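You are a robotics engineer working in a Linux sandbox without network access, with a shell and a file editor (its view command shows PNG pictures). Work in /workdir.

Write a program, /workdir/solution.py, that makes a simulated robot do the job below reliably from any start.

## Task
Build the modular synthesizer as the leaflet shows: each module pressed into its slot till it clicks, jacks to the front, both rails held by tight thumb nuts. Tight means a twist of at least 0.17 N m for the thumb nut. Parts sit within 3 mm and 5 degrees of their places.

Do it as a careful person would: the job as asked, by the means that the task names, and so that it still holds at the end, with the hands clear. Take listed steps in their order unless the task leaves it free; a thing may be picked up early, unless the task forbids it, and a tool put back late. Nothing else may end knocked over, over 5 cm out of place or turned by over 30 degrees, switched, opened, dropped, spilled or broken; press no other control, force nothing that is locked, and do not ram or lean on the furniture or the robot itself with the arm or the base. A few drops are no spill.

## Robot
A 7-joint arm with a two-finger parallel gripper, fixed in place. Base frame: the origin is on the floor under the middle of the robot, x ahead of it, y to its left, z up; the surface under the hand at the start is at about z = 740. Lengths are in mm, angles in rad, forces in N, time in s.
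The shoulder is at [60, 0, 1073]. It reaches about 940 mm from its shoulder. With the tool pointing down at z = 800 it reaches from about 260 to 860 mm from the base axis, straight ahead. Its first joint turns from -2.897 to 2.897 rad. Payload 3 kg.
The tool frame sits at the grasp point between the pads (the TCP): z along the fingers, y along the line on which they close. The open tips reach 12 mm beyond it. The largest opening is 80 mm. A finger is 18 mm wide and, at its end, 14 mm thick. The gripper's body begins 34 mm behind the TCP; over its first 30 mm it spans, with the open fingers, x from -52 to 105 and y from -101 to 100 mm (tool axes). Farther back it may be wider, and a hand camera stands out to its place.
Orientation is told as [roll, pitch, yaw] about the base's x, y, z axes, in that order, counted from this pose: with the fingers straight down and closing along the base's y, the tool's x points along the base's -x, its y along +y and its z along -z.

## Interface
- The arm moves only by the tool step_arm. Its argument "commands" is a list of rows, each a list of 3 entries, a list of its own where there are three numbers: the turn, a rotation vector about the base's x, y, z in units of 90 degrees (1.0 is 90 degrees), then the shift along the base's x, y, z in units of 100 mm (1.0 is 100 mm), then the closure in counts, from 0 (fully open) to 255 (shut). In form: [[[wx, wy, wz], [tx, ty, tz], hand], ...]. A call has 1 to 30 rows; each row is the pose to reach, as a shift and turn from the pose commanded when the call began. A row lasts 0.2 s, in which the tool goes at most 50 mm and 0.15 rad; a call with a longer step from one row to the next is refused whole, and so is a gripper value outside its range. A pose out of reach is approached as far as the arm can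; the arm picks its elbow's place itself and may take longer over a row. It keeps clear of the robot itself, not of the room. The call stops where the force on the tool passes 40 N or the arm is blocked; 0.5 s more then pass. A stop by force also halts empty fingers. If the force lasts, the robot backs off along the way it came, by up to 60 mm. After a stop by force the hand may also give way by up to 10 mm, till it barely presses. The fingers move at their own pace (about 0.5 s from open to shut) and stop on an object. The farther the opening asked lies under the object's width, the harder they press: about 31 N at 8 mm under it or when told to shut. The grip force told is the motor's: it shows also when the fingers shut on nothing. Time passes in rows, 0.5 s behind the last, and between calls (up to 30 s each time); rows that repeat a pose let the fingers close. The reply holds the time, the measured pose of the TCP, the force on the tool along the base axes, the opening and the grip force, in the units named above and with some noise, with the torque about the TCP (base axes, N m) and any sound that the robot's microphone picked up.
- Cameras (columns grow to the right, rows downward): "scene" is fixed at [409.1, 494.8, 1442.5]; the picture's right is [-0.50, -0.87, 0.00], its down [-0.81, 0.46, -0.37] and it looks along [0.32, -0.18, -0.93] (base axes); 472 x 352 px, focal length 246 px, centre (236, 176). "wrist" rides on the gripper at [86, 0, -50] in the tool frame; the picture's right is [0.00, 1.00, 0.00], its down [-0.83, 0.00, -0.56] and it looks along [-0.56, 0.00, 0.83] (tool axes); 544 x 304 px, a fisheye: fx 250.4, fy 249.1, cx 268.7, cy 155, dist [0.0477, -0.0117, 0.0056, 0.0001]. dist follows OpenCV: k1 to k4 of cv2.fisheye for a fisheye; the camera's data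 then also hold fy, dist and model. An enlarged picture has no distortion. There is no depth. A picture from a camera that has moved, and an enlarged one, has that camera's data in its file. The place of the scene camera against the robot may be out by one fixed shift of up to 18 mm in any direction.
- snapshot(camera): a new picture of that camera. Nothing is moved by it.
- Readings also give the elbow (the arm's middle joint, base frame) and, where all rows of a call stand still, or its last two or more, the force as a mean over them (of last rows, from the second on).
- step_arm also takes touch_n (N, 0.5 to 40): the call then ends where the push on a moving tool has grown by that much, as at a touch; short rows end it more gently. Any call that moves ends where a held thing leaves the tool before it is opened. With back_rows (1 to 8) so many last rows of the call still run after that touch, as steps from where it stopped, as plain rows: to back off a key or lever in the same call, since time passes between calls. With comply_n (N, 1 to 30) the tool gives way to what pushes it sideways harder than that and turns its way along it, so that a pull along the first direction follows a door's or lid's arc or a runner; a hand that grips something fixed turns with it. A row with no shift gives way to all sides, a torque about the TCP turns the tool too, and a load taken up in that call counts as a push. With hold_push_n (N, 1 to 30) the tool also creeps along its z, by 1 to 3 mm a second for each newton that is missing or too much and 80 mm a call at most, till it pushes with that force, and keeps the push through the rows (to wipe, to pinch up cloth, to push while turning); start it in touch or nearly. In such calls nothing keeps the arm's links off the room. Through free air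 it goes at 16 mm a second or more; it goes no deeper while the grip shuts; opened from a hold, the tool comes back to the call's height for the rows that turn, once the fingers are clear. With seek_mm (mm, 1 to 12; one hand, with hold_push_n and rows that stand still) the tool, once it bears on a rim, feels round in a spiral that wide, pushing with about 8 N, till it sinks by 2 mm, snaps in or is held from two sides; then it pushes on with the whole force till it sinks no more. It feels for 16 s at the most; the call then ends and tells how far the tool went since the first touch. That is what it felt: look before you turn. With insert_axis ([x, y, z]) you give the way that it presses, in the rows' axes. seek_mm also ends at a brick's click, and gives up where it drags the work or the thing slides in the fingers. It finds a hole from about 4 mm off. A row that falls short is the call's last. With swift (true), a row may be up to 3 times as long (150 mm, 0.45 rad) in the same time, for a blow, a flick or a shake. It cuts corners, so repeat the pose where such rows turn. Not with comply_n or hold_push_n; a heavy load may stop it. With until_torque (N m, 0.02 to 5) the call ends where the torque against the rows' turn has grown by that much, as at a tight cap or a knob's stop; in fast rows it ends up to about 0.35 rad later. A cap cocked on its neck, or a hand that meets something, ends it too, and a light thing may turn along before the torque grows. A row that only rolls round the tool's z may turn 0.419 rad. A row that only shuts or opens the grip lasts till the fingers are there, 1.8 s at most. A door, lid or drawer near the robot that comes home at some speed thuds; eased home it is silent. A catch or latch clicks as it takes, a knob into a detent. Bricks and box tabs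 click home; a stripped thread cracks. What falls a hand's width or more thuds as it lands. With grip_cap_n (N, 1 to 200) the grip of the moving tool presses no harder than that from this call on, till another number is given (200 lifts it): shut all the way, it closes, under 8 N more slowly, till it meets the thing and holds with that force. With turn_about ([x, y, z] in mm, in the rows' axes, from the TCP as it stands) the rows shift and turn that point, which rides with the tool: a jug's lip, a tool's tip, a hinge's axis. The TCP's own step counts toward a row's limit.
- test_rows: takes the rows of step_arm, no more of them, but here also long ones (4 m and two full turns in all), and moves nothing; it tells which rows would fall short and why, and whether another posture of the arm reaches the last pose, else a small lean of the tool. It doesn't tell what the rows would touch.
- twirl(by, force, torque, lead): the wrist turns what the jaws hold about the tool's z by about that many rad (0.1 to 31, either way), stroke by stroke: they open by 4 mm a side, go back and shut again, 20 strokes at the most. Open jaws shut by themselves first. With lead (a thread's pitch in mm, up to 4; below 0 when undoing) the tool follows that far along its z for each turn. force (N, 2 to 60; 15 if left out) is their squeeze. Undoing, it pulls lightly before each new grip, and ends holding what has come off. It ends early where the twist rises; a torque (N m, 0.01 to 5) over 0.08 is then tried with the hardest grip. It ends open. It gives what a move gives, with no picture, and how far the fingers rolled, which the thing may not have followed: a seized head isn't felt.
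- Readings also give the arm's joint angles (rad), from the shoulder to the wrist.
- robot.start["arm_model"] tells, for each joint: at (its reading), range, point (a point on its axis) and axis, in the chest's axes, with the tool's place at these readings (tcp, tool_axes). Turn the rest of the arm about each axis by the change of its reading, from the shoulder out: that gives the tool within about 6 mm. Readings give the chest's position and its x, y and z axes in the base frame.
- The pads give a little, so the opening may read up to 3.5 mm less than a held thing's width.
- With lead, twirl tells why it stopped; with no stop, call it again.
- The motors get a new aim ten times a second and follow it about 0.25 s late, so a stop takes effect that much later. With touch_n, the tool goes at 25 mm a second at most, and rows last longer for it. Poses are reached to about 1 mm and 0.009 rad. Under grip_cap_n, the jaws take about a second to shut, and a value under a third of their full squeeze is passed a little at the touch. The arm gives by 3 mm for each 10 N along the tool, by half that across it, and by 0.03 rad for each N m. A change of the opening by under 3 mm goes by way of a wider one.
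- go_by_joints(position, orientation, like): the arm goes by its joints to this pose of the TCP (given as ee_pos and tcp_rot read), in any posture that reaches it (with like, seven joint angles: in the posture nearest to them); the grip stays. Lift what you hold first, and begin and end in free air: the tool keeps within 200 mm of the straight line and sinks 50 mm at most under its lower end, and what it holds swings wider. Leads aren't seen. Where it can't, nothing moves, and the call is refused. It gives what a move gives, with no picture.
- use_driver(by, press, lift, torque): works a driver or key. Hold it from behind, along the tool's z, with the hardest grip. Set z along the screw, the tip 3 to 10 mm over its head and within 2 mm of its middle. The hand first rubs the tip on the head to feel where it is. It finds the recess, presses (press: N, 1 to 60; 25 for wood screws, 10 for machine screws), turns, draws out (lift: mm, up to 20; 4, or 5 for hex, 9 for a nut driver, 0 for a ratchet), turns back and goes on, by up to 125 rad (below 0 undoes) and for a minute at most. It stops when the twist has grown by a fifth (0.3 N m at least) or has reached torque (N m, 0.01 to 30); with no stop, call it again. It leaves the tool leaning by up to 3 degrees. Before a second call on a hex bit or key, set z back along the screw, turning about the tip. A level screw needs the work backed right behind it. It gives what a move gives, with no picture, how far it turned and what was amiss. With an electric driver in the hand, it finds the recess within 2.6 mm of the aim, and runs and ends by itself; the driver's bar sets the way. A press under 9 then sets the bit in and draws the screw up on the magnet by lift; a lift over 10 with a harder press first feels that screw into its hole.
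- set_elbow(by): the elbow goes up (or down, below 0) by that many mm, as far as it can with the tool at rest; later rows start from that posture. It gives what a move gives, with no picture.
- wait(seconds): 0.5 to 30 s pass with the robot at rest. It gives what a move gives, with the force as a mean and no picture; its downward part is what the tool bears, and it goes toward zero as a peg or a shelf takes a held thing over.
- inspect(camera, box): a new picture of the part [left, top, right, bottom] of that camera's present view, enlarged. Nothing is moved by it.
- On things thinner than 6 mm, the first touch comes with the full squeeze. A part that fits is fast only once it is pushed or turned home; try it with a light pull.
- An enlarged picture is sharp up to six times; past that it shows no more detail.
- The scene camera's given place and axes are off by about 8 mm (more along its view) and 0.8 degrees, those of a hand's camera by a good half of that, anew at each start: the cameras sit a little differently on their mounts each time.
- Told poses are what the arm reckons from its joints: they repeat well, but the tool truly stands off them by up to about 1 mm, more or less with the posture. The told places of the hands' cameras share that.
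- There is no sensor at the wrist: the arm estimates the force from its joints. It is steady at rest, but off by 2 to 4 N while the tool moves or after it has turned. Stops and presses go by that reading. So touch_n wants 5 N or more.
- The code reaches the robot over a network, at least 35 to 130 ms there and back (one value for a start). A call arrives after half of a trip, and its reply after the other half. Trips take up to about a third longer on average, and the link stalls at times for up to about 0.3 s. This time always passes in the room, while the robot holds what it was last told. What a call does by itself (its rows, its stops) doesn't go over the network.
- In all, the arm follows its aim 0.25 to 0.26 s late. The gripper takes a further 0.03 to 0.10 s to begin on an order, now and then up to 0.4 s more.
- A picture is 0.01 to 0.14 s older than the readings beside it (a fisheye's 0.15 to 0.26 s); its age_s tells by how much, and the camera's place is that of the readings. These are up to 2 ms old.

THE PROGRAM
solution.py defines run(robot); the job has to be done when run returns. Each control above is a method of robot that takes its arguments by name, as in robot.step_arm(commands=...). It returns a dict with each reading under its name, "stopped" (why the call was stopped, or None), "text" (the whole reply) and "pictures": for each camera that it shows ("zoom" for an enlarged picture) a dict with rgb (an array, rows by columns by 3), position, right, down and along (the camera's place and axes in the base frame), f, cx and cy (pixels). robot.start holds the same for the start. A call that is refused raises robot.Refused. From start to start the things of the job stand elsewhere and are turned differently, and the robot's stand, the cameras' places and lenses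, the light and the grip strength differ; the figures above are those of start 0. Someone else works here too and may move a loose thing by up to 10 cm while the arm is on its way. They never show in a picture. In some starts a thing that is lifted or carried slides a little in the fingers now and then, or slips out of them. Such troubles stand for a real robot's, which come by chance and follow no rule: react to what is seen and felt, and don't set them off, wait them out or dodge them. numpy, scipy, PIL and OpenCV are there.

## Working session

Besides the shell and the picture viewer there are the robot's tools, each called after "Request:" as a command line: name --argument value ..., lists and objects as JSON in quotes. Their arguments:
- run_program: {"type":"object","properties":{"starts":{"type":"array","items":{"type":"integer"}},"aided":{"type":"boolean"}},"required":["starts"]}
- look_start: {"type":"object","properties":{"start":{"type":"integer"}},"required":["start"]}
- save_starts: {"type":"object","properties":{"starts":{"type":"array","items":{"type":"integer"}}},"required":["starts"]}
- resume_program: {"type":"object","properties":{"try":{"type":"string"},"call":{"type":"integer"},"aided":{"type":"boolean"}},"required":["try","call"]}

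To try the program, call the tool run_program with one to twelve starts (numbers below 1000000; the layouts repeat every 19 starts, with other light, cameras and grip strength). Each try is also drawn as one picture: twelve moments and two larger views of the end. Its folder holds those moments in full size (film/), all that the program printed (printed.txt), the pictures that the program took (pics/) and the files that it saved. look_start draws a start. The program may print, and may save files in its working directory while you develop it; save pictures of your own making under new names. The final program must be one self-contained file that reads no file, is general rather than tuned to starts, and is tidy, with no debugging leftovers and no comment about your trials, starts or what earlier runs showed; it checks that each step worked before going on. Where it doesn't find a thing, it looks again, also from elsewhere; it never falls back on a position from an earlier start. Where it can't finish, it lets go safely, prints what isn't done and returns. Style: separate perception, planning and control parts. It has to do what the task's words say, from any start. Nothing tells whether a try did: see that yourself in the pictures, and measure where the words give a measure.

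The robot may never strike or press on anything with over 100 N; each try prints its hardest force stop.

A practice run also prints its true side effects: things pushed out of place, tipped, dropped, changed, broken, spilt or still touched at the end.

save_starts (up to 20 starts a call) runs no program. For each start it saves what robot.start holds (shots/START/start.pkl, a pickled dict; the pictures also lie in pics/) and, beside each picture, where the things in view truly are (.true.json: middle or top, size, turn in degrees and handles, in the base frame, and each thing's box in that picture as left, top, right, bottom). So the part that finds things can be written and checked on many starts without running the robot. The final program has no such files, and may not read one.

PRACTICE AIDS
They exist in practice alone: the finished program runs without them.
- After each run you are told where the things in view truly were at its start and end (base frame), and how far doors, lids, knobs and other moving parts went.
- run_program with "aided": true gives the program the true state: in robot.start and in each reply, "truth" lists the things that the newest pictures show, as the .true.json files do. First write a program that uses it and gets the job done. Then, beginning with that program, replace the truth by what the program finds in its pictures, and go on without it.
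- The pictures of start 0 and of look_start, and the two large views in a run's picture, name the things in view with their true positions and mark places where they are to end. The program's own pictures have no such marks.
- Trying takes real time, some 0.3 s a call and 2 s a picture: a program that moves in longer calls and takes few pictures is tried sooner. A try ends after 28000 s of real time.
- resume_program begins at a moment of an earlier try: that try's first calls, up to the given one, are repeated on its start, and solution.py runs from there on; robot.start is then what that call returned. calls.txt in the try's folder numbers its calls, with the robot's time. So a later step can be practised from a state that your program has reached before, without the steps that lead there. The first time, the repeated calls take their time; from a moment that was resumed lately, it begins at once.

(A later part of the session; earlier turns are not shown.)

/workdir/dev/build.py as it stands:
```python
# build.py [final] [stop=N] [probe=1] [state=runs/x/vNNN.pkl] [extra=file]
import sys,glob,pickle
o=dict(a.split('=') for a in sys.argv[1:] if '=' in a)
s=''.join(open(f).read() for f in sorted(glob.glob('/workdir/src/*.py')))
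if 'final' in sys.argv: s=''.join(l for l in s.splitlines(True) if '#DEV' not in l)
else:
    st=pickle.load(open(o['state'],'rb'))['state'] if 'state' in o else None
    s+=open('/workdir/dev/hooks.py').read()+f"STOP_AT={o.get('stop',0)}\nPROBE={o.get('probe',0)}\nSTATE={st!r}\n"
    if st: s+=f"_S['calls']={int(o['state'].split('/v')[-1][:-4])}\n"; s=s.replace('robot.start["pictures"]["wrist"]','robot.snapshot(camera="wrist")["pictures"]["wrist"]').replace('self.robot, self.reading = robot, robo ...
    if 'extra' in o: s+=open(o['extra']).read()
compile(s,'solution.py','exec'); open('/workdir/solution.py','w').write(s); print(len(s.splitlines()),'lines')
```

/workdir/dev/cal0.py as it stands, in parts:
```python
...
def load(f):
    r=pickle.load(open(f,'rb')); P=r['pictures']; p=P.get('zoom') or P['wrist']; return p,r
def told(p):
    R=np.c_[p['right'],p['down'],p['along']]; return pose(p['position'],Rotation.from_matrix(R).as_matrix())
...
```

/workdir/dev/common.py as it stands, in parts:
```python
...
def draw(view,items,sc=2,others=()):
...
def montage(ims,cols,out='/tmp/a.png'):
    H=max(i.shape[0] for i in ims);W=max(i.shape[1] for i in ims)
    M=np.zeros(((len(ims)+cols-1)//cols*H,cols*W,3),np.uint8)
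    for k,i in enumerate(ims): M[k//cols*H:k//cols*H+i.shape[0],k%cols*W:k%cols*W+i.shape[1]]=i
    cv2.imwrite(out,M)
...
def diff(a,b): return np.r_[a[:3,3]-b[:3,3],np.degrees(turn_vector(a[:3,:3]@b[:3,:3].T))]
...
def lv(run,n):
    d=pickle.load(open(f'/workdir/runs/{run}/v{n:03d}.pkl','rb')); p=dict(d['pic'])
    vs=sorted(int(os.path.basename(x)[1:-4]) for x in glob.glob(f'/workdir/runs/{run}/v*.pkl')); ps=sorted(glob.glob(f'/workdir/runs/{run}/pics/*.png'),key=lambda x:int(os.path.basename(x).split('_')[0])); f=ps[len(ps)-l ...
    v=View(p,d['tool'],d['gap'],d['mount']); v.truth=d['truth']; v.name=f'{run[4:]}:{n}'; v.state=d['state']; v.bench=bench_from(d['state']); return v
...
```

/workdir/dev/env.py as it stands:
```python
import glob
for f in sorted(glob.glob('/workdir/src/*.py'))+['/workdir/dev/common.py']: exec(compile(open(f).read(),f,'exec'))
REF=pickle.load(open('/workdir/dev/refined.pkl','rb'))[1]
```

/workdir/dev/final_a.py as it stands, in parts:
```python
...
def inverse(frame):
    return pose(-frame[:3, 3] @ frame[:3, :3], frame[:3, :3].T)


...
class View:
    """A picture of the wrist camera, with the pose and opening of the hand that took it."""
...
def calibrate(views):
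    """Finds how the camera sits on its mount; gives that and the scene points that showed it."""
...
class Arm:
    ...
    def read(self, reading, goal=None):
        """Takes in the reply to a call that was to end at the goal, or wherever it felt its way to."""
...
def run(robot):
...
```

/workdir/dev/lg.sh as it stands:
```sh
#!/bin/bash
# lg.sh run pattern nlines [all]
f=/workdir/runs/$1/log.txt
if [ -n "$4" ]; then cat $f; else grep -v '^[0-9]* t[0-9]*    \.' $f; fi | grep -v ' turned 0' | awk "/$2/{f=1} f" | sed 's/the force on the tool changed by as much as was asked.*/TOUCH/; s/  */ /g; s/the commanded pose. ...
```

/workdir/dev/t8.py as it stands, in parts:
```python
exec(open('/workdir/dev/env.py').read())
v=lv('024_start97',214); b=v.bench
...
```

Request:
run_program --starts '[111,112,113,114,115,116]'

```text
start 111: the program ran to its end; ended at 494 s after 391 calls; force stops 0; side effects: none; picture: runs/027_start111/film.png
truly, at the start (base frame, mm): clamp rail middle [606.0, 110.0, 766.0], turned -90.0 degrees; clamp rail middle [558.0, 110.0, 766.0], turned -90.0 degrees; oscillator module middle [680.0, -155.0, 786.0], turned -90.0 degrees; noise module middle [680.0, 440.0, 786.0], turned -90.0 degrees; filter module middle [680.0, 375.0, 786.0], turned -90.0 degrees; envelope module middle [680.0, 310.0, 786.0], turned -90.0 degrees; delay module middle [680.0, -220.0, 786.0], turned -90.0 degrees; output module middle [680.0, -90.0, 786.0], turned -90.0 degrees; thumb nut middle [811.0, 366.0, 760.0], turned -90.0 degrees; thumb nut middle [795.0, 310.0, 760.0], turned -90.0 degrees; thumb nut middle [795.0, -90.0, 760.0], turned -90.0 degrees; thumb nut middle [795.0, -160.0, 760.0], turned -90.0 degrees
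truly, at the end (base frame, mm): clamp rail middle [797.0, 110.0, 821.0], turned -90.0 degrees; clamp rail middle [665.0, 110.0, 811.0], turned -90.0 degrees; oscillator module middle [732.0, 208.0, 794.0], turned -90.0 degrees; noise module middle [732.0, 169.0, 794.0], turned -90.0 degrees; filter module middle [732.0, 130.0, 794.0], turned -90.0 degrees; envelope module middle [732.0, 91.0, 794.0], turned -90.0 degrees; delay module middle [732.0, 52.0, 794.0], turned -90.0 degrees; output module middle [732.0, 13.0, 794.0], turned -90.0 degrees; thumb nut middle [811.0, 366.0, 760.0], turned -90.0 degrees; thumb nut middle [795.0, 310.0, 760.0], turned -90.0 degrees; thumb nut middle [795.0, -90.0, 760.0], turned -90.0 degrees; thumb nut middle [795.0, -160.0, 760.0], turned -90.0 degrees; module case middle [732.0, 110.0, 790.0], turned -90.0 degrees; grey kit board middle [680.0, 110.0, 753.0], turned -90.0 degrees; synthesizer leaflet middle [958.0, 49.0, 873.0], turned -86.0 degrees; yellow t-shirt middle [650.0, 644.0, 775.0], its own corners (two of the hem, then the upper outer ends) [[645.0, 563.0, 742.0], [627.0, 639.0, 741.0], [748.0, 660.0, 741.0], [577.0, 583.0, 743.0]], the middle of its top edge [702.0, 736.0, 742.0], 17% lying open
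filter module: the filter has been moved
back rail: the rail has been moved
back left nut: the nut has been moved
back left nut: the nut has been moved
back left nut: the nut has been moved
back left nut: the nut has been moved
back left nut: the nut has been moved
back left nut: the nut has been moved
back left nut: the nut has been moved
back left nut: the nut has been moved
back left nut: the nut has been moved
Not done: back left nut, tightening the back left nut, front left nut, tightening the front left nut, back right nut, tightening the back right nut, front right nut, tightening the front right nut

start 112: the program ran to its end; ended at 808 s after 415 calls; force stops 0; side effects: none; picture: runs/027_start112/film.png
truly, at the start (base frame, mm): clamp rail middle [506.0, 210.0, 766.0], turned -90.0 degrees; clamp rail middle [458.0, 210.0, 766.0], turned -90.0 degrees; oscillator module middle [580.0, -55.0, 786.0], turned -90.0 degrees; noise module middle [580.0, 540.0, 786.0], turned -90.0 degrees; filter module middle [580.0, 475.0, 786.0], turned -90.0 degrees; envelope module middle [580.0, 410.0, 786.0], turned -90.0 degrees; delay module middle [580.0, -120.0, 786.0], turned -90.0 degrees; output module middle [580.0, 10.0, 786.0], turned -90.0 degrees; thumb nut middle [695.0, 480.0, 760.0], turned -90.0 degrees; thumb nut middle [695.0, 410.0, 760.0], turned -90.0 degrees; thumb nut middle [701.0, 27.0, 760.0], turned -125.0 degrees; thumb nut middle [712.0, -51.0, 760.0], turned 76.0 degrees; grey kit board middle [580.0, 210.0, 753.0], turned -90.0 degrees; module case middle [632.0, 210.0, 790.0], turned -90.0 degrees
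truly, at the end (base frame, mm): clamp rail middle [696.0, 209.0, 811.0], turned -90.0 degrees; clamp rail middle [564.0, 209.0, 811.0], turned -90.0 degrees; oscillator module middle [631.0, 307.0, 794.0], turned -90.0 degrees; noise module middle [631.0, 268.0, 794.0], turned -90.0 degrees; filter module middle [631.0, 229.0, 794.0], turned -90.0 degrees; envelope module middle [631.0, 190.0, 794.0], turned -90.0 degrees; delay module middle [631.0, 151.0, 794.0], turned -90.0 degrees; output module middle [631.0, 112.0, 794.0], turned -90.0 degrees; thumb nut middle [565.0, 337.0, 821.0], turned -117.0 degrees; thumb nut middle [697.0, 337.0, 821.0], turned -117.0 degrees; thumb nut middle [565.0, 81.0, 821.0], turned -160.0 degrees; thumb nut middle [697.0, 81.0, 821.0], turned 49.0 degrees; module case middle [631.0, 209.0, 790.0], turned -90.0 degrees; grey kit board middle [580.0, 210.0, 753.0], turned -90.0 degrees; synthesizer leaflet middle [849.0, 178.0, 873.0], turned -91.0 degrees
The synthesizer is built.

start 113: the program ran to its end; ended at 823 s after 399 calls; force stops 0; side effects: none; picture: runs/027_start113/film.png
truly, at the start (base frame, mm): clamp rail middle [556.0, 110.0, 766.0], turned -90.0 degrees; clamp rail middle [508.0, 110.0, 766.0], turned -90.0 degrees; oscillator module middle [630.0, -155.0, 786.0], turned -90.0 degrees; noise module middle [630.0, 440.0, 786.0], turned -90.0 degrees; filter module middle [630.0, 375.0, 786.0], turned -90.0 degrees; envelope module middle [630.0, 310.0, 786.0], turned -90.0 degrees; delay module middle [614.0, -232.0, 786.0], turned 68.0 degrees; output module middle [630.0, -90.0, 786.0], turned -90.0 degrees; thumb nut middle [745.0, 380.0, 760.0], turned -90.0 degrees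; thumb nut middle [745.0, 310.0, 760.0], turned -90.0 degrees; thumb nut middle [745.0, -90.0, 760.0], turned -90.0 degrees; thumb nut middle [745.0, -160.0, 760.0], turned -90.0 degrees; grey kit board middle [630.0, 110.0, 753.0], turned -90.0 degrees; module case middle [682.0, 110.0, 790.0], turned -90.0 degrees
truly, at the end (base frame, mm): clamp rail middle [746.0, 110.0, 811.0], turned -90.0 degrees; clamp rail middle [615.0, 110.0, 811.0], turned -90.0 degrees; oscillator module middle [681.0, 208.0, 794.0], turned -90.0 degrees; noise module middle [681.0, 169.0, 794.0], turned -90.0 degrees; filter module middle [681.0, 130.0, 794.0], turned -90.0 degrees; envelope module middle [681.0, 91.0, 794.0], turned -90.0 degrees; delay module middle [681.0, 52.0, 794.0], turned -90.0 degrees; output module middle [681.0, 13.0, 794.0], turned -90.0 degrees; thumb nut middle [615.0, 238.0, 821.0], turned -117.0 degrees; thumb nut middle [747.0, 238.0, 821.0], turned -117.0 degrees; thumb nut middle [747.0, -18.0, 821.0], turned -118.0 degrees; thumb nut middle [615.0, -18.0, 821.0], turned -118.0 degrees; module case middle [681.0, 110.0, 790.0], turned -90.0 degrees; grey kit board middle [630.0, 110.0, 753.0], turned -90.0 degrees; synthesizer leaflet middle [901.0, 37.0, 873.0], turned -91.0 degrees
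The synthesizer is built.

start 114: the program ran to its end; ended at 789 s after 406 calls; force stops 0; side effects: none; picture: runs/027_start114/film.png
truly, at the start (base frame, mm): clamp rail middle [556.0, 110.0, 766.0], turned -90.0 degrees; clamp rail middle [508.0, 110.0, 766.0], turned -90.0 degrees; oscillator module middle [630.0, -155.0, 786.0], turned -90.0 degrees; noise module middle [630.0, 440.0, 786.0], turned -90.0 degrees; filter module middle [630.0, 375.0, 786.0], turned -90.0 degrees; envelope module middle [630.0, 310.0, 786.0], turned -90.0 degrees; delay module middle [630.0, -220.0, 786.0], turned -90.0 degrees; output module middle [630.0, -90.0, 786.0], turned -90.0 degrees; thumb nut middle [764.0, 391.0, 760.0], turned 8.0 degrees; thumb nut middle [761.0, 329.0, 760.0], turned 139.0 degrees; thumb nut middle [745.0, -90.0, 760.0], turned -90.0 degrees; thumb nut middle [745.0, -160.0, 760.0], turned -90.0 degrees; grey kit board middle [630.0, 110.0, 753.0], turned -90.0 degrees; module case middle [682.0, 110.0, 790.0], turned -90.0 degrees
truly, at the end (base frame, mm): clamp rail middle [748.0, 108.0, 811.0], turned -90.0 degrees; clamp rail middle [616.0, 109.0, 811.0], turned -90.0 degrees; oscillator module middle [682.0, 207.0, 794.0], turned -90.0 degrees; noise module middle [682.0, 168.0, 794.0], turned -90.0 degrees; filter module middle [682.0, 129.0, 794.0], turned -90.0 degrees; envelope module middle [682.0, 90.0, 794.0], turned -90.0 degrees; delay module middle [682.0, 51.0, 794.0], turned -90.0 degrees; output module middle [681.0, 12.0, 794.0], turned -90.0 degrees; thumb nut middle [616.0, 237.0, 821.0], turned -31.0 degrees; thumb nut middle [748.0, 237.0, 821.0], turned 110.0 degrees; thumb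 nut middle [747.0, -19.0, 821.0], turned -121.0 degrees; thumb nut middle [615.0, -19.0, 821.0], turned -120.0 degrees; module case middle [682.0, 109.0, 790.0], turned -90.0 degrees; grey kit board middle [630.0, 110.0, 753.0], turned -90.0 degrees; synthesizer leaflet middle [901.0, 107.0, 873.0], turned -89.0 degrees
The synthesizer is built.

start 115: the program ran to its end; ended at 825 s after 416 calls; force stops 0; side effects: none; picture: runs/027_start115/film.png
truly, at the start (base frame, mm): clamp rail middle [556.0, 210.0, 766.0], turned -90.0 degrees; clamp rail middle [508.0, 210.0, 766.0], turned -90.0 degrees; oscillator module middle [630.0, -55.0, 786.0], turned -90.0 degrees; noise module middle [630.0, 540.0, 786.0], turned -90.0 degrees; filter module middle [630.0, 475.0, 786.0], turned -90.0 degrees; envelope module middle [630.0, 410.0, 786.0], turned -90.0 degrees; delay module middle [630.0, -120.0, 786.0], turned -90.0 degrees; output module middle [630.0, 10.0, 786.0], turned -90.0 degrees; thumb nut middle [745.0, 480.0, 760.0], turned -90.0 degrees; thumb nut middle [745.0, 410.0, 760.0], turned -90.0 degrees; thumb nut middle [745.0, 10.0, 760.0], turned -90.0 degrees; thumb nut middle [729.0, -56.0, 760.0], turned -19.0 degrees; grey kit board middle [630.0, 210.0, 753.0], turned -90.0 degrees; module case middle [682.0, 210.0, 790.0], turned -90.0 degrees
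truly, at the end (base frame, mm): clamp rail middle [748.0, 209.0, 811.0], turned -90.0 degrees; clamp rail middle [617.0, 210.0, 811.0], turned -90.0 degrees; oscillator module middle [682.0, 307.0, 794.0], turned -90.0 degrees; noise module middle [682.0, 268.0, 794.0], turned -90.0 degrees; filter module middle [682.0, 229.0, 794.0], turned -90.0 degrees; envelope module middle [682.0, 190.0, 794.0], turned -90.0 degrees; delay module middle [682.0, 151.0, 794.0], turned -90.0 degrees; output module middle [682.0, 112.0, 794.0], turned -90.0 degrees; thumb nut middle [749.0, 337.0, 821.0], turned -117.0 degrees; thumb nut middle [617.0, 338.0, 821.0], turned -117.0 degrees; thumb nut middle [748.0, 81.0, 821.0], turned -117.0 degrees; thumb nut middle [616.0, 82.0, 821.0], turned -46.0 degrees; module case middle [682.0, 210.0, 790.0], turned -90.0 degrees; grey kit board middle [630.0, 210.0, 753.0], turned -90.0 degrees; synthesizer leaflet middle [899.0, 205.0, 873.0], turned -90.0 degrees
The synthesizer is built.

start 116: the program ran to its end; ended at 851 s after 429 calls; force stops 0; side effects: none; picture: runs/027_start116/film.png
truly, at the start (base frame, mm): clamp rail middle [606.0, 160.0, 766.0], turned -90.0 degrees; clamp rail middle [558.0, 160.0, 766.0], turned -90.0 degrees; oscillator module middle [680.0, -105.0, 786.0], turned -90.0 degrees; noise module middle [680.0, 490.0, 786.0], turned -90.0 degrees; filter module middle [680.0, 425.0, 786.0], turned -90.0 degrees; envelope module middle [686.0, 342.0, 786.0], turned -98.0 degrees; delay module middle [680.0, -170.0, 786.0], turned -90.0 degrees; output module middle [680.0, -40.0, 786.0], turned -90.0 degrees; thumb nut middle [778.0, 428.0, 760.0], turned 71.0 degrees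; thumb nut middle [795.0, 360.0, 760.0], turned -90.0 degrees; thumb nut middle [795.0, -40.0, 760.0], turned -90.0 degrees; thumb nut middle [795.0, -110.0, 760.0], turned -90.0 degrees
truly, at the end (base frame, mm): clamp rail middle [797.0, 160.0, 811.0], turned -90.0 degrees; clamp rail middle [667.0, 160.0, 811.0], turned -90.0 degrees; oscillator module middle [732.0, 257.0, 794.0], turned -90.0 degrees; noise module middle [732.0, 218.0, 794.0], turned -90.0 degrees; filter module middle [732.0, 179.0, 794.0], turned -90.0 degrees; envelope module middle [732.0, 140.0, 794.0], turned -90.0 degrees; delay module middle [732.0, 101.0, 794.0], turned -90.0 degrees; output module middle [732.0, 62.0, 794.0], turned -90.0 degrees; thumb nut middle [666.0, 288.0, 821.0], turned 47.0 degrees; thumb nut middle [798.0, 288.0, 821.0], turned -115.0 degrees; thumb nut middle [798.0, 32.0, 821.0], turned -117.0 degrees; thumb nut middle [666.0, 32.0, 821.0], turned -116.0 degrees; module case middle [732.0, 160.0, 790.0], turned -90.0 degrees; grey kit board middle [680.0, 160.0, 753.0], turned -90.0 degrees; synthesizer leaflet middle [958.0, 170.0, 873.0], turned -93.0 degrees
envelope module: the envelope has been moved
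The synthesizer is built.
```

```bash
cd /workdir; ls runs/027_start111 runs/027_start111/pics | head -120; cat dev/common.py
```

```text
runs/027_start111:
calls.txt
film
film.png
pics
printed.txt
solution.py

runs/027_start111/pics:
000_scene.json
000_scene.png
000_wrist.json
000_wrist.png
003_wrist.json
003_wrist.png
007_zoom.json
007_zoom.png
010_zoom.json
010_zoom.png
014_zoom.json
014_zoom.png
017_zoom.json
017_zoom.png
021_zoom.json
021_zoom.png
024_zoom.json
024_zoom.png
028_zoom.json
028_zoom.png
032_zoom.json
032_zoom.png
039_zoom.json
039_zoom.png
059_zoom.json
059_zoom.png
063_zoom.json
063_zoom.png
067_zoom.json
067_zoom.png
074_zoom.json
074_zoom.png
094_zoom.json
094_zoom.png
098_zoom.json
098_zoom.png
102_zoom.json
102_zoom.png
108_zoom.json
108_zoom.png
111_zoom.json
111_zoom.png
116_zoom.json
116_zoom.png
122_zoom.json
122_zoom.png
141_zoom.json
141_zoom.png
144_zoom.json
144_zoom.png
149_zoom.json
149_zoom.png
155_zoom.json
155_zoom.png
174_zoom.json
174_zoom.png
177_zoom.json
177_zoom.png
181_zoom.json
181_zoom.png
187_zoom.json
187_zoom.png
206_zoom.json
206_zoom.png
209_zoom.json
209_zoom.png
213_zoom.json
213_zoom.png
219_zoom.json
219_zoom.png
237_zoom.json
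237_zoom.png
241_zoom.json
241_zoom.png
245_zoom.json
245_zoom.png
250_zoom.json
250_zoom.png
254_zoom.json
254_zoom.png
258_zoom.json
258_zoom.png
272_zoom.json
272_zoom.png
275_zoom.json
275_zoom.png
280_zoom.json
280_zoom.png
294_zoom.json
294_zoom.png
297_zoom.json
297_zoom.png
301_zoom.json
301_zoom.png
306_zoom.json
306_zoom.png
309_zoom.json
309_zoom.png
314_zoom.json
314_zoom.png
319_zoom.json
319_zoom.png
322_zoom.json
322_zoom.png
325_zoom.json
325_zoom.png
329_zoom.json
329_zoom.png
332_zoom.json
332_zoom.png
336_zoom.json
import pickle,glob,sys,time,os
np.set_printoptions(suppress=True,precision=2,linewidth=170)
def toolof(r): return pose(r['ee_pos'],Rotation.from_euler('xyz',r['tcp_rot']).as_matrix()@np.diag([-1.,1,-1]))
def loadview(f,mount=np.eye(4)):
    r=pickle.load(open(f,'rb')); P=r['pictures']; p=P.get('zoom') or P['wrist']; q=r.get('pose',r)
    v=View(p,toolof(q),min(q['finger_gap'],80),mount); v.truth=r.get('truth',[]); v.name=f.split('start')[-1][:-4]; v.pic=p; return v
def draw(view,items,sc=2,others=()):
    im=cv2.resize((255*(view.rgb[...,::-1]/255.)**.7).astype(np.uint8),None,fx=sc,fy=sc,interpolation=cv2.INTER_CUBIC)
    for it in items:
        shape,frame=it[:2]
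        P=carry(frame,shape.outline(carry(inverse(frame),view.eye))[:,:3])
        if len(it)<3: P=P[view.sees(P,others)]
        for u in (view.project(P)+.5)*sc-.5:
            if abs(u).max()<5000: cv2.circle(im,tuple(np.rint(u*8).astype(int)),6,(0,255,0),-1,cv2.LINE_8,3)
    im=im[::-1,::-1].copy(); cv2.putText(im,getattr(view,'name',''),(2,12),0,.45,(0,255,255)); return im
def montage(ims,cols,out='/tmp/a.png'):
    H=max(i.shape[0] for i in ims);W=max(i.shape[1] for i in ims)
    M=np.zeros(((len(ims)+cols-1)//cols*H,cols*W,3),np.uint8)
    for k,i in enumerate(ims): M[k//cols*H:k//cols*H+i.shape[0],k%cols*W:k%cols*W+i.shape[1]]=i
    cv2.imwrite(out,M)
def trueframe(t):
    c=np.array(t['centre'],float); n=t['name']
    if 'rail' in n: return pose(c,turn(Z*np.radians(t['yaw'])))
    return pose([c[0],c[1],t['foot_top_z'][0]],turn(Z*np.radians(t['yaw']+90)))
def diff(a,b): return np.r_[a[:3,3]-b[:3,3],np.degrees(turn_vector(a[:3,:3]@b[:3,:3].T))]
_h=open('/workdir/dev/hooks.py').read(); exec(_h[_h.index('def bench_from'):_h.index('def checkpoint')])
def note(*a):
    if VERBOSE: print(*[round(float(x),2) if isinstance(x,(float,np.floating)) else x for x in a])
VERBOSE=True
def error(t): return ''
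def lv(run,n):
    d=pickle.load(open(f'/workdir/runs/{run}/v{n:03d}.pkl','rb')); p=dict(d['pic'])
    vs=sorted(int(os.path.basename(x)[1:-4]) for x in glob.glob(f'/workdir/runs/{run}/v*.pkl')); ps=sorted(glob.glob(f'/workdir/runs/{run}/pics/*.png'),key=lambda x:int(os.path.basename(x).split('_')[0])); f=ps[len(ps)-len(vs)+vs.index(n)]; p['rgb']=cv2.imread(f)[...,::-1]
    v=View(p,d['tool'],d['gap'],d['mount']); v.truth=d['truth']; v.name=f'{run[4:]}:{n}'; v.state=d['state']; v.bench=bench_from(d['state']); return v
def calls(run,pat):
    import re
    return [int(l.split()[0]) for l in open(f'/workdir/runs/{run}/log.txt') if re.search(pat,l)]
```

View /workdir/runs/027_start111/film.png

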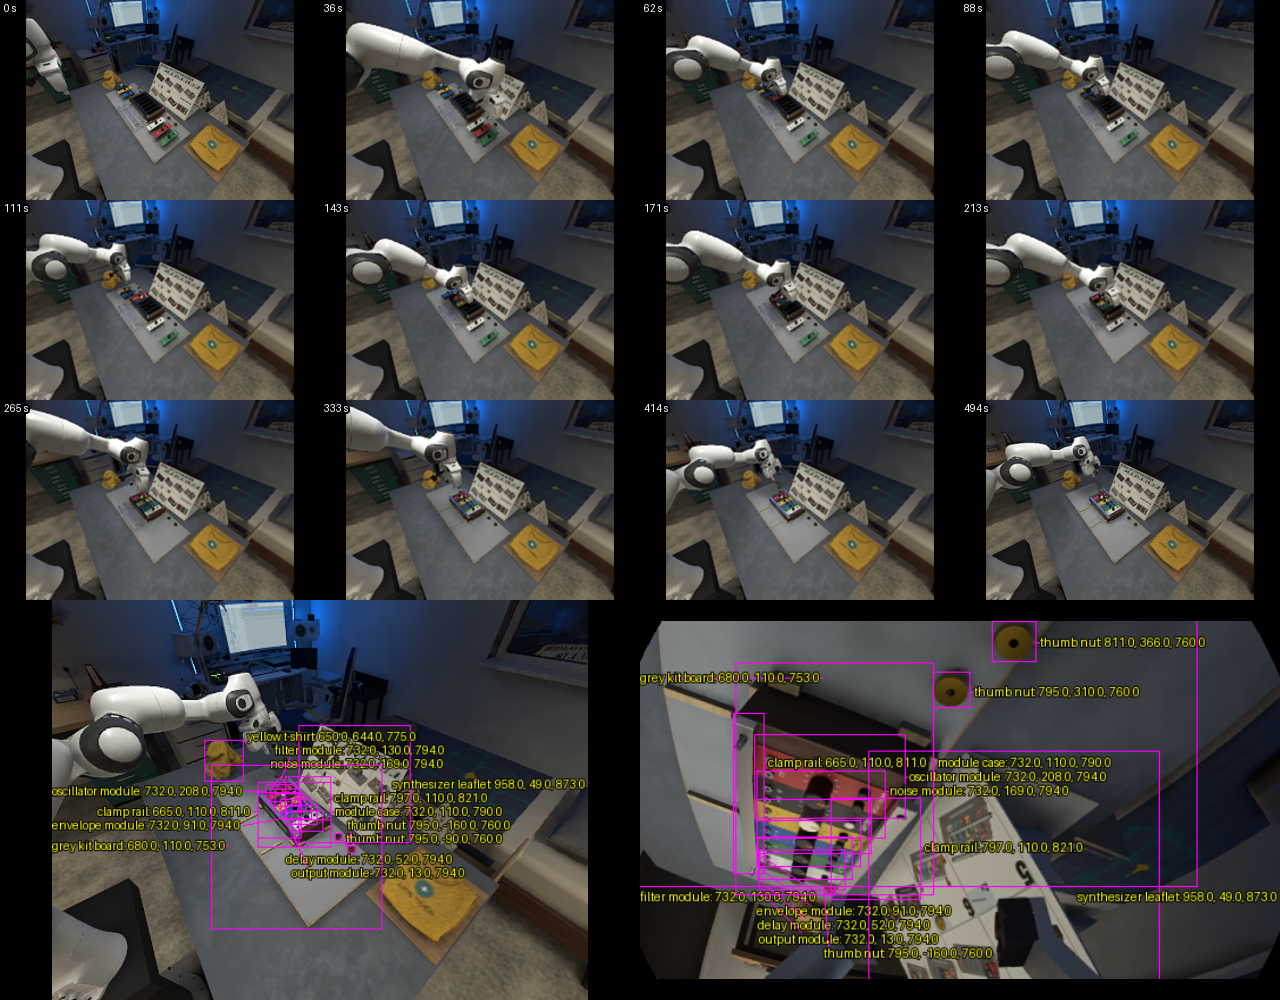

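```bash
cd /workdir && sed -n '238,312p' runs/027_start111/calls.txt | cut -c1-200; cat runs/027_start111/pics/272_zoom.json; python3 - <<'EOF'
import cv2,numpy as np
exec(open('/workdir/dev/env.py').read())
ims=[]
for n in (102,245,272,294,297,301,306,309):
    im=cv2.imread(f'runs/027_start111/pics/{n:03d}_zoom.png'); print(im.shape,im.mean())
    im=cv2.resize((255*(im/255.)**.6).astype(np.uint8),(400,400))[::-1,::-1].copy(); cv2.putText(im,str(n),(2,12),0,.45,(0,255,255)); ims.append(im)
montage(ims,4)
EOF
```

```text
238 306.5 s step_arm
239 306.6 s inspect
240 307.0 s test_rows
241 308.6 s step_arm
242 308.7 s inspect
243 309.4 s test_rows
244 310.8 s step_arm
245 314.7 s step_arm
246 314.8 s inspect
247 317.0 s step_arm
248 318.2 s step_arm
249 319.4 s step_arm
250 322.1 s step_arm
251 322.9 s step_arm
252 324.4 s step_arm
253 325.6 s step_arm
254 327.0 s step_arm
255 328.0 s step_arm
256 329.4 s step_arm
257 329.5 s test_rows
258 333.0 s step_arm
259 333.0 s inspect
260 333.5 s test_rows
261 335.9 s step_arm
262 336.0 s inspect
263 337.1 s test_rows
264 338.3 s step_arm
265 341.3 s step_arm
266 341.4 s inspect
267 343.8 s step_arm
268 345.0 s step_arm
269 345.1 s test_rows
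270 348.1 s step_arm
271 348.2 s inspect
272 348.7 s test_rows
273 349.9 s step_arm
274 349.9 s inspect
275 351.0 s test_rows
276 352.2 s step_arm
277 355.2 s step_arm
278 355.3 s inspect
279 357.9 s step_arm
280 359.1 s step_arm
281 359.2 s test_rows
282 363.5 s step_arm
283 363.6 s inspect
284 363.7 s test_rows
285 366.3 s step_arm
286 366.4 s inspect
287 366.6 s test_rows
288 369.2 s step_arm
289 369.3 s inspect
290 372.3 s test_rows
291 374.6 s step_arm
292 374.7 s inspect
293 375.1 s test_rows
294 376.1 s step_arm
295 376.2 s inspect
296 377.2 s test_rows
297 378.4 s step_arm
298 381.5 s step_arm
299 381.5 s inspect
300 384.0 s step_arm
301 385.2 s step_arm
302 385.3 s test_rows
303 388.3 s step_arm
304 388.4 s inspect
305 388.8 s test_rows
306 389.9 s step_arm
307 390.0 s inspect
308 391.1 s test_rows
309 392.3 s step_arm
310 395.5 s step_arm
311 395.6 s inspect
312 398.2 s step_arm
{"position": [689.8, 109.6, 1081.7], "right": [0.0027, 1.0, 0.0009], "down": [0.8789, -0.0027, 0.4771], "along": [0.4771, -0.0005, -0.8789], "f": 363.1, "cx": 264.1, "cy": 278.9, "age_s": 0.183}(544, 544, 3) 70.16606856437429
(544, 544, 3) 73.63670635993368
(544, 544, 3) 105.39559566933391
(544, 544, 3) 94.3542376279556
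(544, 544, 3) 64.9445285467128
(544, 544, 3) 56.348713911115915
(544, 544, 3) 82.83643422902249
(544, 544, 3) 80.22322619305075
```

View /tmp/a.png

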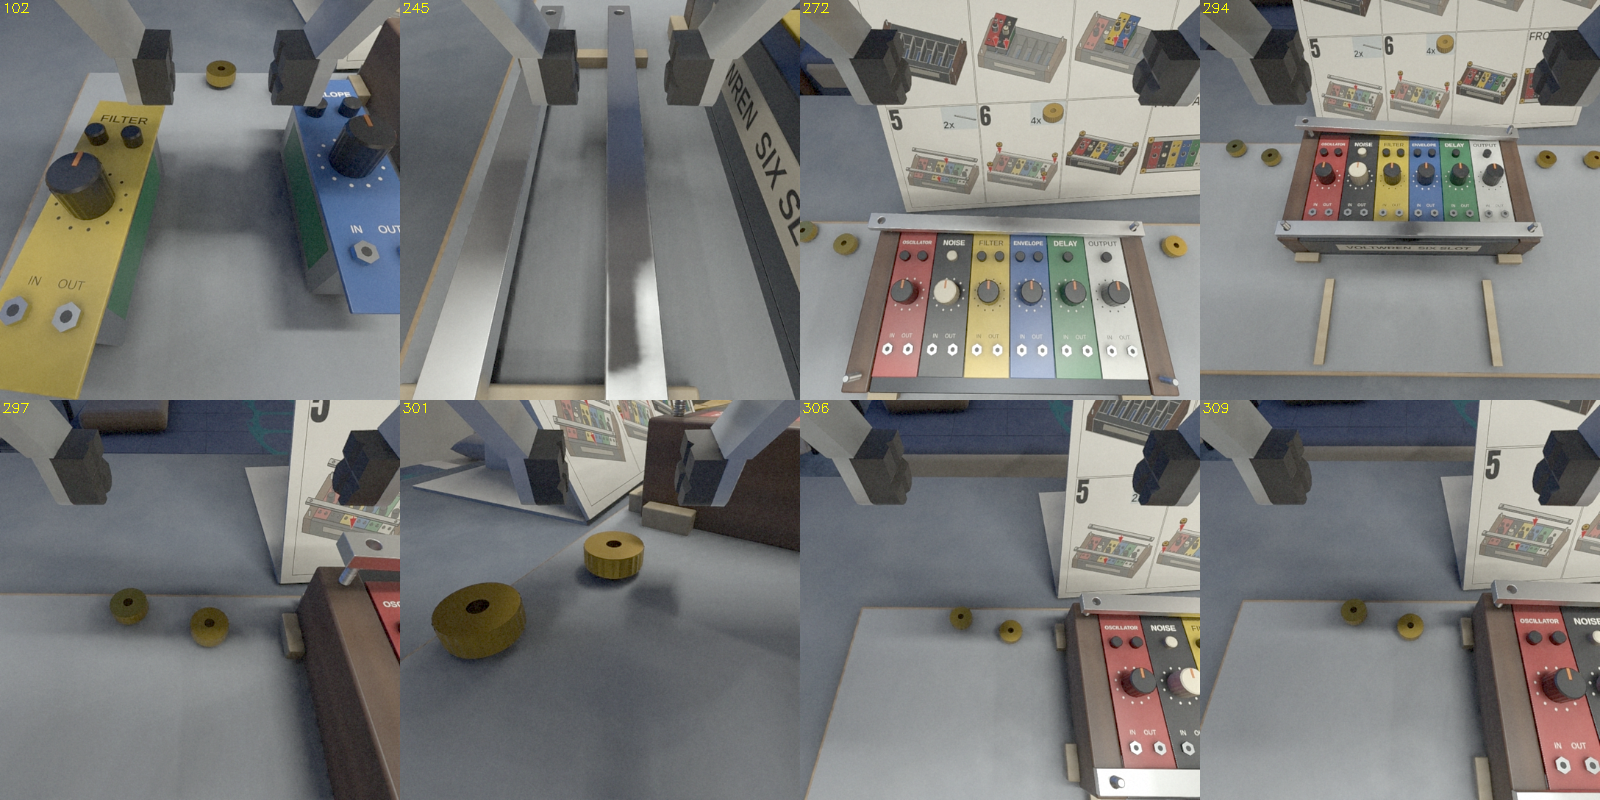

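```bash
cd /workdir && python3 dev/build.py stop=6
```

```text
1713 lines
```

Request:
run_program --starts '[111]' --aided true

```text
start 111: the program ran to its end; ended at 433 s after 276 calls; force stops 0; side effects: none; picture: runs/028_start111/film.png
truly, at the start (base frame, mm): clamp rail middle [606.0, 110.0, 766.0], turned -90.0 degrees; clamp rail middle [558.0, 110.0, 766.0], turned -90.0 degrees; oscillator module middle [680.0, -155.0, 786.0], turned -90.0 degrees; noise module middle [680.0, 440.0, 786.0], turned -90.0 degrees; filter module middle [680.0, 375.0, 786.0], turned -90.0 degrees; envelope module middle [680.0, 310.0, 786.0], turned -90.0 degrees; delay module middle [680.0, -220.0, 786.0], turned -90.0 degrees; output module middle [680.0, -90.0, 786.0], turned -90.0 degrees; thumb nut middle [811.0, 366.0, 760.0], turned -90.0 degrees; thumb nut middle [795.0, 310.0, 760.0], turned -90.0 degrees; thumb nut middle [795.0, -90.0, 760.0], turned -90.0 degrees; thumb nut middle [795.0, -160.0, 760.0], turned -90.0 degrees
truly, at the end (base frame, mm): clamp rail middle [798.0, 111.0, 811.0], turned -90.0 degrees; clamp rail middle [666.0, 110.0, 811.0], turned -90.0 degrees; oscillator module middle [731.0, 208.0, 794.0], turned -90.0 degrees; noise module middle [731.0, 169.0, 794.0], turned -90.0 degrees; filter module middle [731.0, 130.0, 794.0], turned -90.0 degrees; envelope module middle [731.0, 91.0, 794.0], turned -90.0 degrees; delay module middle [732.0, 52.0, 794.0], turned -90.0 degrees; output module middle [732.0, 13.0, 794.0], turned -90.0 degrees; thumb nut middle [811.0, 366.0, 760.0], turned -90.0 degrees; thumb nut middle [797.0, 239.0, 821.0], turned -116.0 degrees; thumb nut middle [795.0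, -90.0, 760.0], turned -90.0 degrees; thumb nut middle [795.0, -160.0, 760.0], turned -90.0 degrees; module case middle [731.0, 110.0, 790.0], turned -90.0 degrees; grey kit board middle [680.0, 110.0, 753.0], turned -90.0 degrees; synthesizer leaflet middle [958.0, 49.0, 873.0], turned -86.0 degrees
The synthesizer is built.
```

```bash
cd /workdir && dev/lg.sh 028_start111 'survey' 200 | grep -E 'survey|confirm|still|held|sits|SEEK|pressed' ; sed -n 1,30p runs/027_start111/calls.txt | tr '\n' ';'; echo;  sed -n 1,30p runs/028_start111/calls.txt | tr '\n' ';'
```

```text
21 t19 survey [ 4.36 1.22 5.89 0. 0.42 -0.34] [731.92 110.77 753.31 0. 0. 0.05] 0.71
24 t33 confirm oscillator [ 680.19 -154.12 785. ] [-0.1 -0.03 0.76 0. 0. -0.16] 0.76 | err [ 0.19 0.88 -1. ] yaw -90.0 tilt 0
28 t36 still [ 0.23 0.04 -0.08 0.25 0.14 0.02] 0.77
33 t46 held oscillator [ 0.42 -0.51 -0.07 -0.41 -0.21 -0.1 ] 0.6 | err [-0.15 0.1 -1.36] yaw -90.0 tilt 1
45 t63 pressed oscillator 1.71
50 t66 sits oscillator [ 0.46 0. 0.35 0. -0. 0.03] 0.8 | err [ 0.04 0.27 -0.86] yaw -90.0 tilt 0
53 t69 confirm noise [680.01 440.65 784.91] [ 0.03 -0.19 -0.17 0. 0. -0. ] 0.76 | err [ 0.01 0.65 -1.09] yaw -90.0 tilt 0
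57 t72 still [-0.24 0.28 -0.47 0.34 0.15 0.12] 0.74
62 t82 held noise [ 0.35 -0.23 -0.07 -0.08 -0.12 0.08] 0.63 | err [-0.02 0.74 -0.96] yaw -90.0 tilt 0
74 t99 pressed noise 1.76
79 t103 sits noise [-0.17 -0.08 0.98 -0. 0. 0.17] 0.66 | err [-0.29 0.27 -0.18] yaw -90.0 tilt 0
82 t105 confirm filter [679.89 375.68 784.9 ] [ 0.02 -0.04 -0.13 -0. 0. -0.02] 0.8 | err [-0.11 0.68 -1.1 ] yaw -90.0 tilt 0
86 t108 still [-0.27 0.12 0.29 0.34 0.13 0.07] 0.78
91 t117 held filter [-0.09 -0.76 0.31 -0.8 0.11 -0.08] 0.59 | err [-0.49 0.7 -0.89] yaw -90.0 tilt 1
103 t134 pressed filter 1.33
108 t138 sits filter [0.1 0.07 0.4 0. 0. 0.08] 0.84 | err [ 0.1 0.47 -0.33] yaw -90.0 tilt 0
111 t140 confirm envelope [679.94 310.6 785.13] [-0.18 0.12 0.69 -0. 0. -0.12] 0.73 | err [-0.06 0.6 -0.87] yaw -90.0 tilt 0
115 t144 still [-0.06 0.22 -0.41 0.35 0.04 0.13] 0.75
120 t153 held envelope [ 0.14 -0.26 0.09 0.03 -0.06 0.27] 0.61 | err [ 0.32 0.23 -0.78] yaw -90.0 tilt 0
132 t170 pressed envelope 1.57
137 t173 sits envelope [ 0.45 -0.08 0.01 0. -0. -0.09] 0.72 | err [ 0.51 0.23 -0.95] yaw -90.0 tilt 0
140 t176 confirm delay [ 680.41 -218.9 785.18] [ 0.38 0.24 0.47 -0. 0. -0.24] 0.72 | err [ 0.41 1.1 -0.82] yaw -90.0 tilt 0
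144 t180 still [ 0.42 0.22 -0.84 0.42 0.14 0.04] 0.76
149 t190 held delay [ 0.3 -0.54 0.16 -0.52 0.02 -0.19] 0.6 | err [ 0.86 0.35 -0.76] yaw -90.0 tilt 1
161 t206 pressed delay 1.36
166 t210 sits delay [ 0.36 -0.49 -0.22 0. -0. -0.01] 0.79 | err [ 0.51 -0.04 -0.78] yaw -90.0 tilt 0
169 t212 confirm output [680.18 -88.73 784.78] [ 0.08 0.4 -0.28 -0. 0. -0.09] 0.79 | err [ 0.18 1.27 -1.22] yaw -90.0 tilt 0
173 t215 still [-0.02 -0.17 0.05 0.31 0.04 0.08] 0.72
178 t223 held output [ 0.35 -0.81 1.14 -0.72 -0.13 0.21] 0.62 | err [-0.42 0.23 -0.39] yaw -90.0 tilt 1
190 t241 pressed output 1.49
195 t244 sits output [ 0.13 0.16 0.34 0. -0. -0. ] 0.86 | err [ 0.31 0.31 -0.34] yaw -90.0 tilt 0
198 t246 confirm rail [605.62 111.97 765.79] [-0.53 0.75 0.39 0. 0. -0.01] 0.92 | err [-0.38 1.97 -0.21] yaw -90.0 tilt 0
202 t252 still [ 1.35 -0.58 -0.84 -0.03 0.01 -0.09] 0.72
215 t272 sits rail [ 0.19 -0.24 -0.25 -0. -0. 0.11] 0.65 | err [-0.78 1.27 -1.22] yaw -90.0 tilt 0
218 t274 confirm rail [557.91 111.12 765.56] [-0.06 -0.16 0.16 0. 0. -0.05] 0.92 | err [-0.09 1.12 -0.44] yaw -90.0 tilt 0
222 t280 still [ 0.76 -0.3 0. -0.2 0.03 -0.03] 0.75
235 t298 sits rail [ 0.04 0.01 -0.22 0. -0. 0.02] 0.72 | err [-0.79 0.97 -1.26] yaw -90.0 tilt 0
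238 t301 confirm nut [794.74 310.69 760.34] [ 0.08 -0.01 0.5 0. -0. 0. ] 0.59 | err [-0.26 0.69 0.34] yaw -90.0 tilt 0
242 t306 still [-1.09 1.84 0.58 0.03 -0. 0. ] 0.81
247 t313 held nut [-0.53 0.77 0.08 -0.73 0.11 -0. ] 0.74 | err [-1.32 1.21 -0.48] yaw -90.0 tilt 0
249 t316 SEEK 4.57
253 t334 sits nut [-1.37 0.88 -0.04 -0. -0. 0. ] 0.75 | err [-0.49 1.08 -0.98] yaw -89.0 tilt 0
1 1.0 s step_arm;2 3.0 s step_arm;3 3.0 s snapshot;4 5.7 s test_rows;5 7.1 s step_arm;6 7.2 s inspect;7 7.3 s test_rows;8 10.0 s step_arm;9 10.1 s inspect;10 10.2 s test_rows;11 13.4 s step_arm;12 13.5 s inspect;13 13.6 s test_rows;14 16.0 s step_arm;15 16.1 s inspect;16 16.2 s test_rows;17 18.6 s step_arm;18 18.6 s inspect;19 18.8 s test_rows;20 21.2 s step_arm;21 21.2 s inspect;22 35.8 s test_rows;23 37.0 s step_arm;24 37.0 s inspect;25 37.7 s test_rows;26 38.9 s step_arm;27 40.1 s step_arm;28 40.2 s inspect;29 42.4 s step_arm;30 43.6 s step_arm;
1 1.0 s step_arm;2 3.0 s step_arm;3 3.0 s snapshot;4 5.2 s test_rows;5 6.6 s step_arm;6 6.7 s inspect;7 6.8 s test_rows;8 8.9 s step_arm;9 9.0 s inspect;10 9.2 s test_rows;11 11.5 s step_arm;12 11.6 s inspect;13 11.8 s test_rows;14 14.1 s step_arm;15 14.2 s inspect;16 14.3 s test_rows;17 16.7 s step_arm;18 16.8 s inspect;19 16.9 s test_rows;20 19.3 s step_arm;21 19.4 s inspect;22 31.7 s test_rows;23 32.9 s step_arm;24 33.0 s inspect;25 33.6 s test_rows;26 34.8 s step_arm;27 36.0 s step_arm;28 36.1 s inspect;29 38.3 s step_arm;30 39.5 s step_arm;
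```

```bash
cd /workdir && cat runs/027_start111/pics/000_wrist.json; echo; cat runs/028_start111/pics/000_wrist.json; echo; for n in 003_wrist 007_zoom 010_zoom 014_zoom 017_zoom 021_zoom 024_zoom; do cat runs/027_start111/pics/$n.json; echo; done; ls runs/028_start111/pics | head -20 | tr '\n' ' '; for f in $(ls runs/028_start111/pics/*zoom.json | head -6); do cat $f; echo; done
```

```text
{"position": [246.2, 178.3, 1151.8], "right": [0.0007, 1.0, -0.0004], "down": [0.8267, -0.0004, 0.5627], "along": [0.5627, -0.0007, -0.8267], "f": 250.4, "cx": 268.7, "cy": 155.0, "fy": 249.1, "dist": [0.0477, -0.0117, 0.0056, 0.0001], "model": "fisheye", "age_s": 0.197}
{"position": [246.2, 178.3, 1151.8], "right": [0.0007, 1.0, -0.0004], "down": [0.8267, -0.0004, 0.5627], "along": [0.5627, -0.0007, -0.8267], "f": 250.4, "cx": 268.7, "cy": 155.0, "fy": 249.1, "dist": [0.0477, -0.0117, 0.0056, 0.0001], "model": "fisheye", "age_s": 0.197}
{"position": [465.8, 80.5, 1126.0], "right": [-0.0027, 1.0, 0.0022], "down": [0.9209, 0.0016, 0.3899], "along": [0.3899, 0.0031, -0.9209], "f": 250.4, "cx": 268.7, "cy": 155.0, "fy": 249.1, "dist": [0.0477, -0.0117, 0.0056, 0.0001], "model": "fisheye", "age_s": 0.186}
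{"position": [568.3, 104.0, 1084.1], "right": [0.0055, 1.0, 0.0009], "down": [0.9416, -0.0054, 0.3368], "along": [0.3368, -0.001, -0.9416], "f": 363.1, "cx": 264.1, "cy": 278.9, "age_s": 0.198}
{"position": [620.6, 358.6, 1029.3], "right": [0.0122, 0.9999, 0.0013], "down": [0.9405, -0.0118, 0.3398], "along": [0.3398, -0.0029, -0.9405], "f": 363.1, "cx": 264.1, "cy": 278.9, "age_s": 0.2}
{"position": [614.7, 290.2, 985.3], "right": [0.6491, 0.7607, -0.0031], "down": [0.6313, -0.5364, 0.5601], "along": [0.4244, -0.3656, -0.8285], "f": 363.1, "cx": 264.1, "cy": 278.9, "age_s": 0.188}
{"position": [601.4, 103.8, 956.5], "right": [0.0076, 1.0, -0.0009], "down": [0.6237, -0.004, 0.7816], "along": [0.7816, -0.0065, -0.6237], "f": 363.1, "cx": 264.1, "cy": 278.9, "age_s": 0.182}
{"position": [611.3, -81.6, 984.5], "right": [-0.6383, 0.7697, -0.0006], "down": [0.6358, 0.5278, 0.5632], "along": [0.4339, 0.3592, -0.8263], "f": 363.1, "cx": 264.1, "cy": 278.9, "age_s": 0.176}
{"position": [615.7, -151.1, 1028.9], "right": [0.0074, 1.0, 0.0015], "down": [0.9405, -0.0076, 0.3396], "along": [0.3396, -0.0012, -0.9405], "f": 363.1, "cx": 264.1, "cy": 278.9, "age_s": 0.18}
000_scene.json 000_scene.png 000_wrist.json 000_wrist.png 003_wrist.json 003_wrist.png 007_zoom.json 007_zoom.png 010_zoom.json 010_zoom.png 014_zoom.json 014_zoom.png 017_zoom.json 017_zoom.png 021_zoom.json 021_zoom.png 024_zoom.json 024_zoom.png 028_zoom.json 028_zoom.png {"position": [567.8, 104.8, 1083.4], "right": [0.0128, 0.9999, 0.002], "down": [0.9393, -0.0127, 0.3428], "along": [0.3428, -0.0025, -0.9394], "f": 363.1, "cx": 264.1, "cy": 278.9, "age_s": 0.174}
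{"position": [620.1, 359.1, 1028.2], "right": [0.0119, 0.9999, 0.0004], "down": [0.9404, -0.0113, 0.3401], "along": [0.3401, -0.0037, -0.9404], "f": 363.1, "cx": 264.1, "cy": 278.9, "age_s": 0.185}
{"position": [614.4, 289.7, 984.4], "right": [0.6539, 0.7565, 0.0001], "down": [0.6247, -0.54, 0.564], "along": [0.4268, -0.3687, -0.8257], "f": 363.1, "cx": 264.1, "cy": 278.9, "age_s": 0.179}
{"position": [601.4, 103.8, 956.6], "right": [0.0099, 1.0, -0.0051], "down": [0.6229, -0.0022, 0.7823], "along": [0.7823, -0.0109, -0.6229], "f": 363.1, "cx": 264.1, "cy": 278.9, "age_s": 0.173}
{"position": [610.7, -81.6, 983.6], "right": [-0.6362, 0.7715, -0.0038], "down": [0.635, 0.5263, 0.5655], "along": [0.4383, 0.3573, -0.8248], "f": 363.1, "cx": 264.1, "cy": 278.9, "age_s": 0.19}
{"position": [615.4, -151.0, 1028.4], "right": [0.0087, 1.0, -0.0002], "down": [0.941, -0.0082, 0.3383], "along": [0.3382, -0.0031, -0.941], "f": 363.1, "cx": 264.1, "cy": 278.9, "age_s": 0.171}
```

```bash
cd /workdir && cat >> dev/common.py <<'EOF'
def lf(run,n,camera,gap=80,mount=np.eye(4)):
    import json
    f=glob.glob(f'/workdir/runs/{run}/pics/{n:03d}_[zw]*.json')[0]; p=json.load(open(f)); p['rgb']=cv2.imread(f[:-4]+'png')[...,::-1]
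    v=View(p,np.eye(4),gap,mount); v.tool=v.told@inverse(camera); v.name=f'{run[4:]}:{n}'; return v
EOF
cat > /tmp/t.py <<'EOF'
exec(open('/workdir/dev/env.py').read())
vs=[lv('028_start111',n) for n in (6,9,12,15,18,21)]
cam=inverse(vs[0].tool)@vs[0].told
print([v.gap for v in vs])
m,p=calibrate(vs); print(diff(m,np.eye(4)),len(p))
ws=[lf('027_start111',n,cam,vs[0].gap) for n in (7,10,14,17,21,24)]
old=pads_in_camera
def pads_in_camera(views):
    r=old(views); print('pads',r); return r
m2,p=calibrate(ws); print(diff(m2,np.eye(4)),len(p))
montage([draw(v,[],0.8) for v in ws],3)
EOF
python3 /tmp/t.py
```

```text
[80.0, 80.0, 80.0, 80.0, 80.0, 80.0]
[ 4.36  1.22  5.89  0.    0.42 -0.34] 773
pads [-5.61 41.67 83.69]
pads [-5.64 41.66 83.67]
[ 4.56  1.02  6.16 -0.06  0.4  -0.39] 768
```

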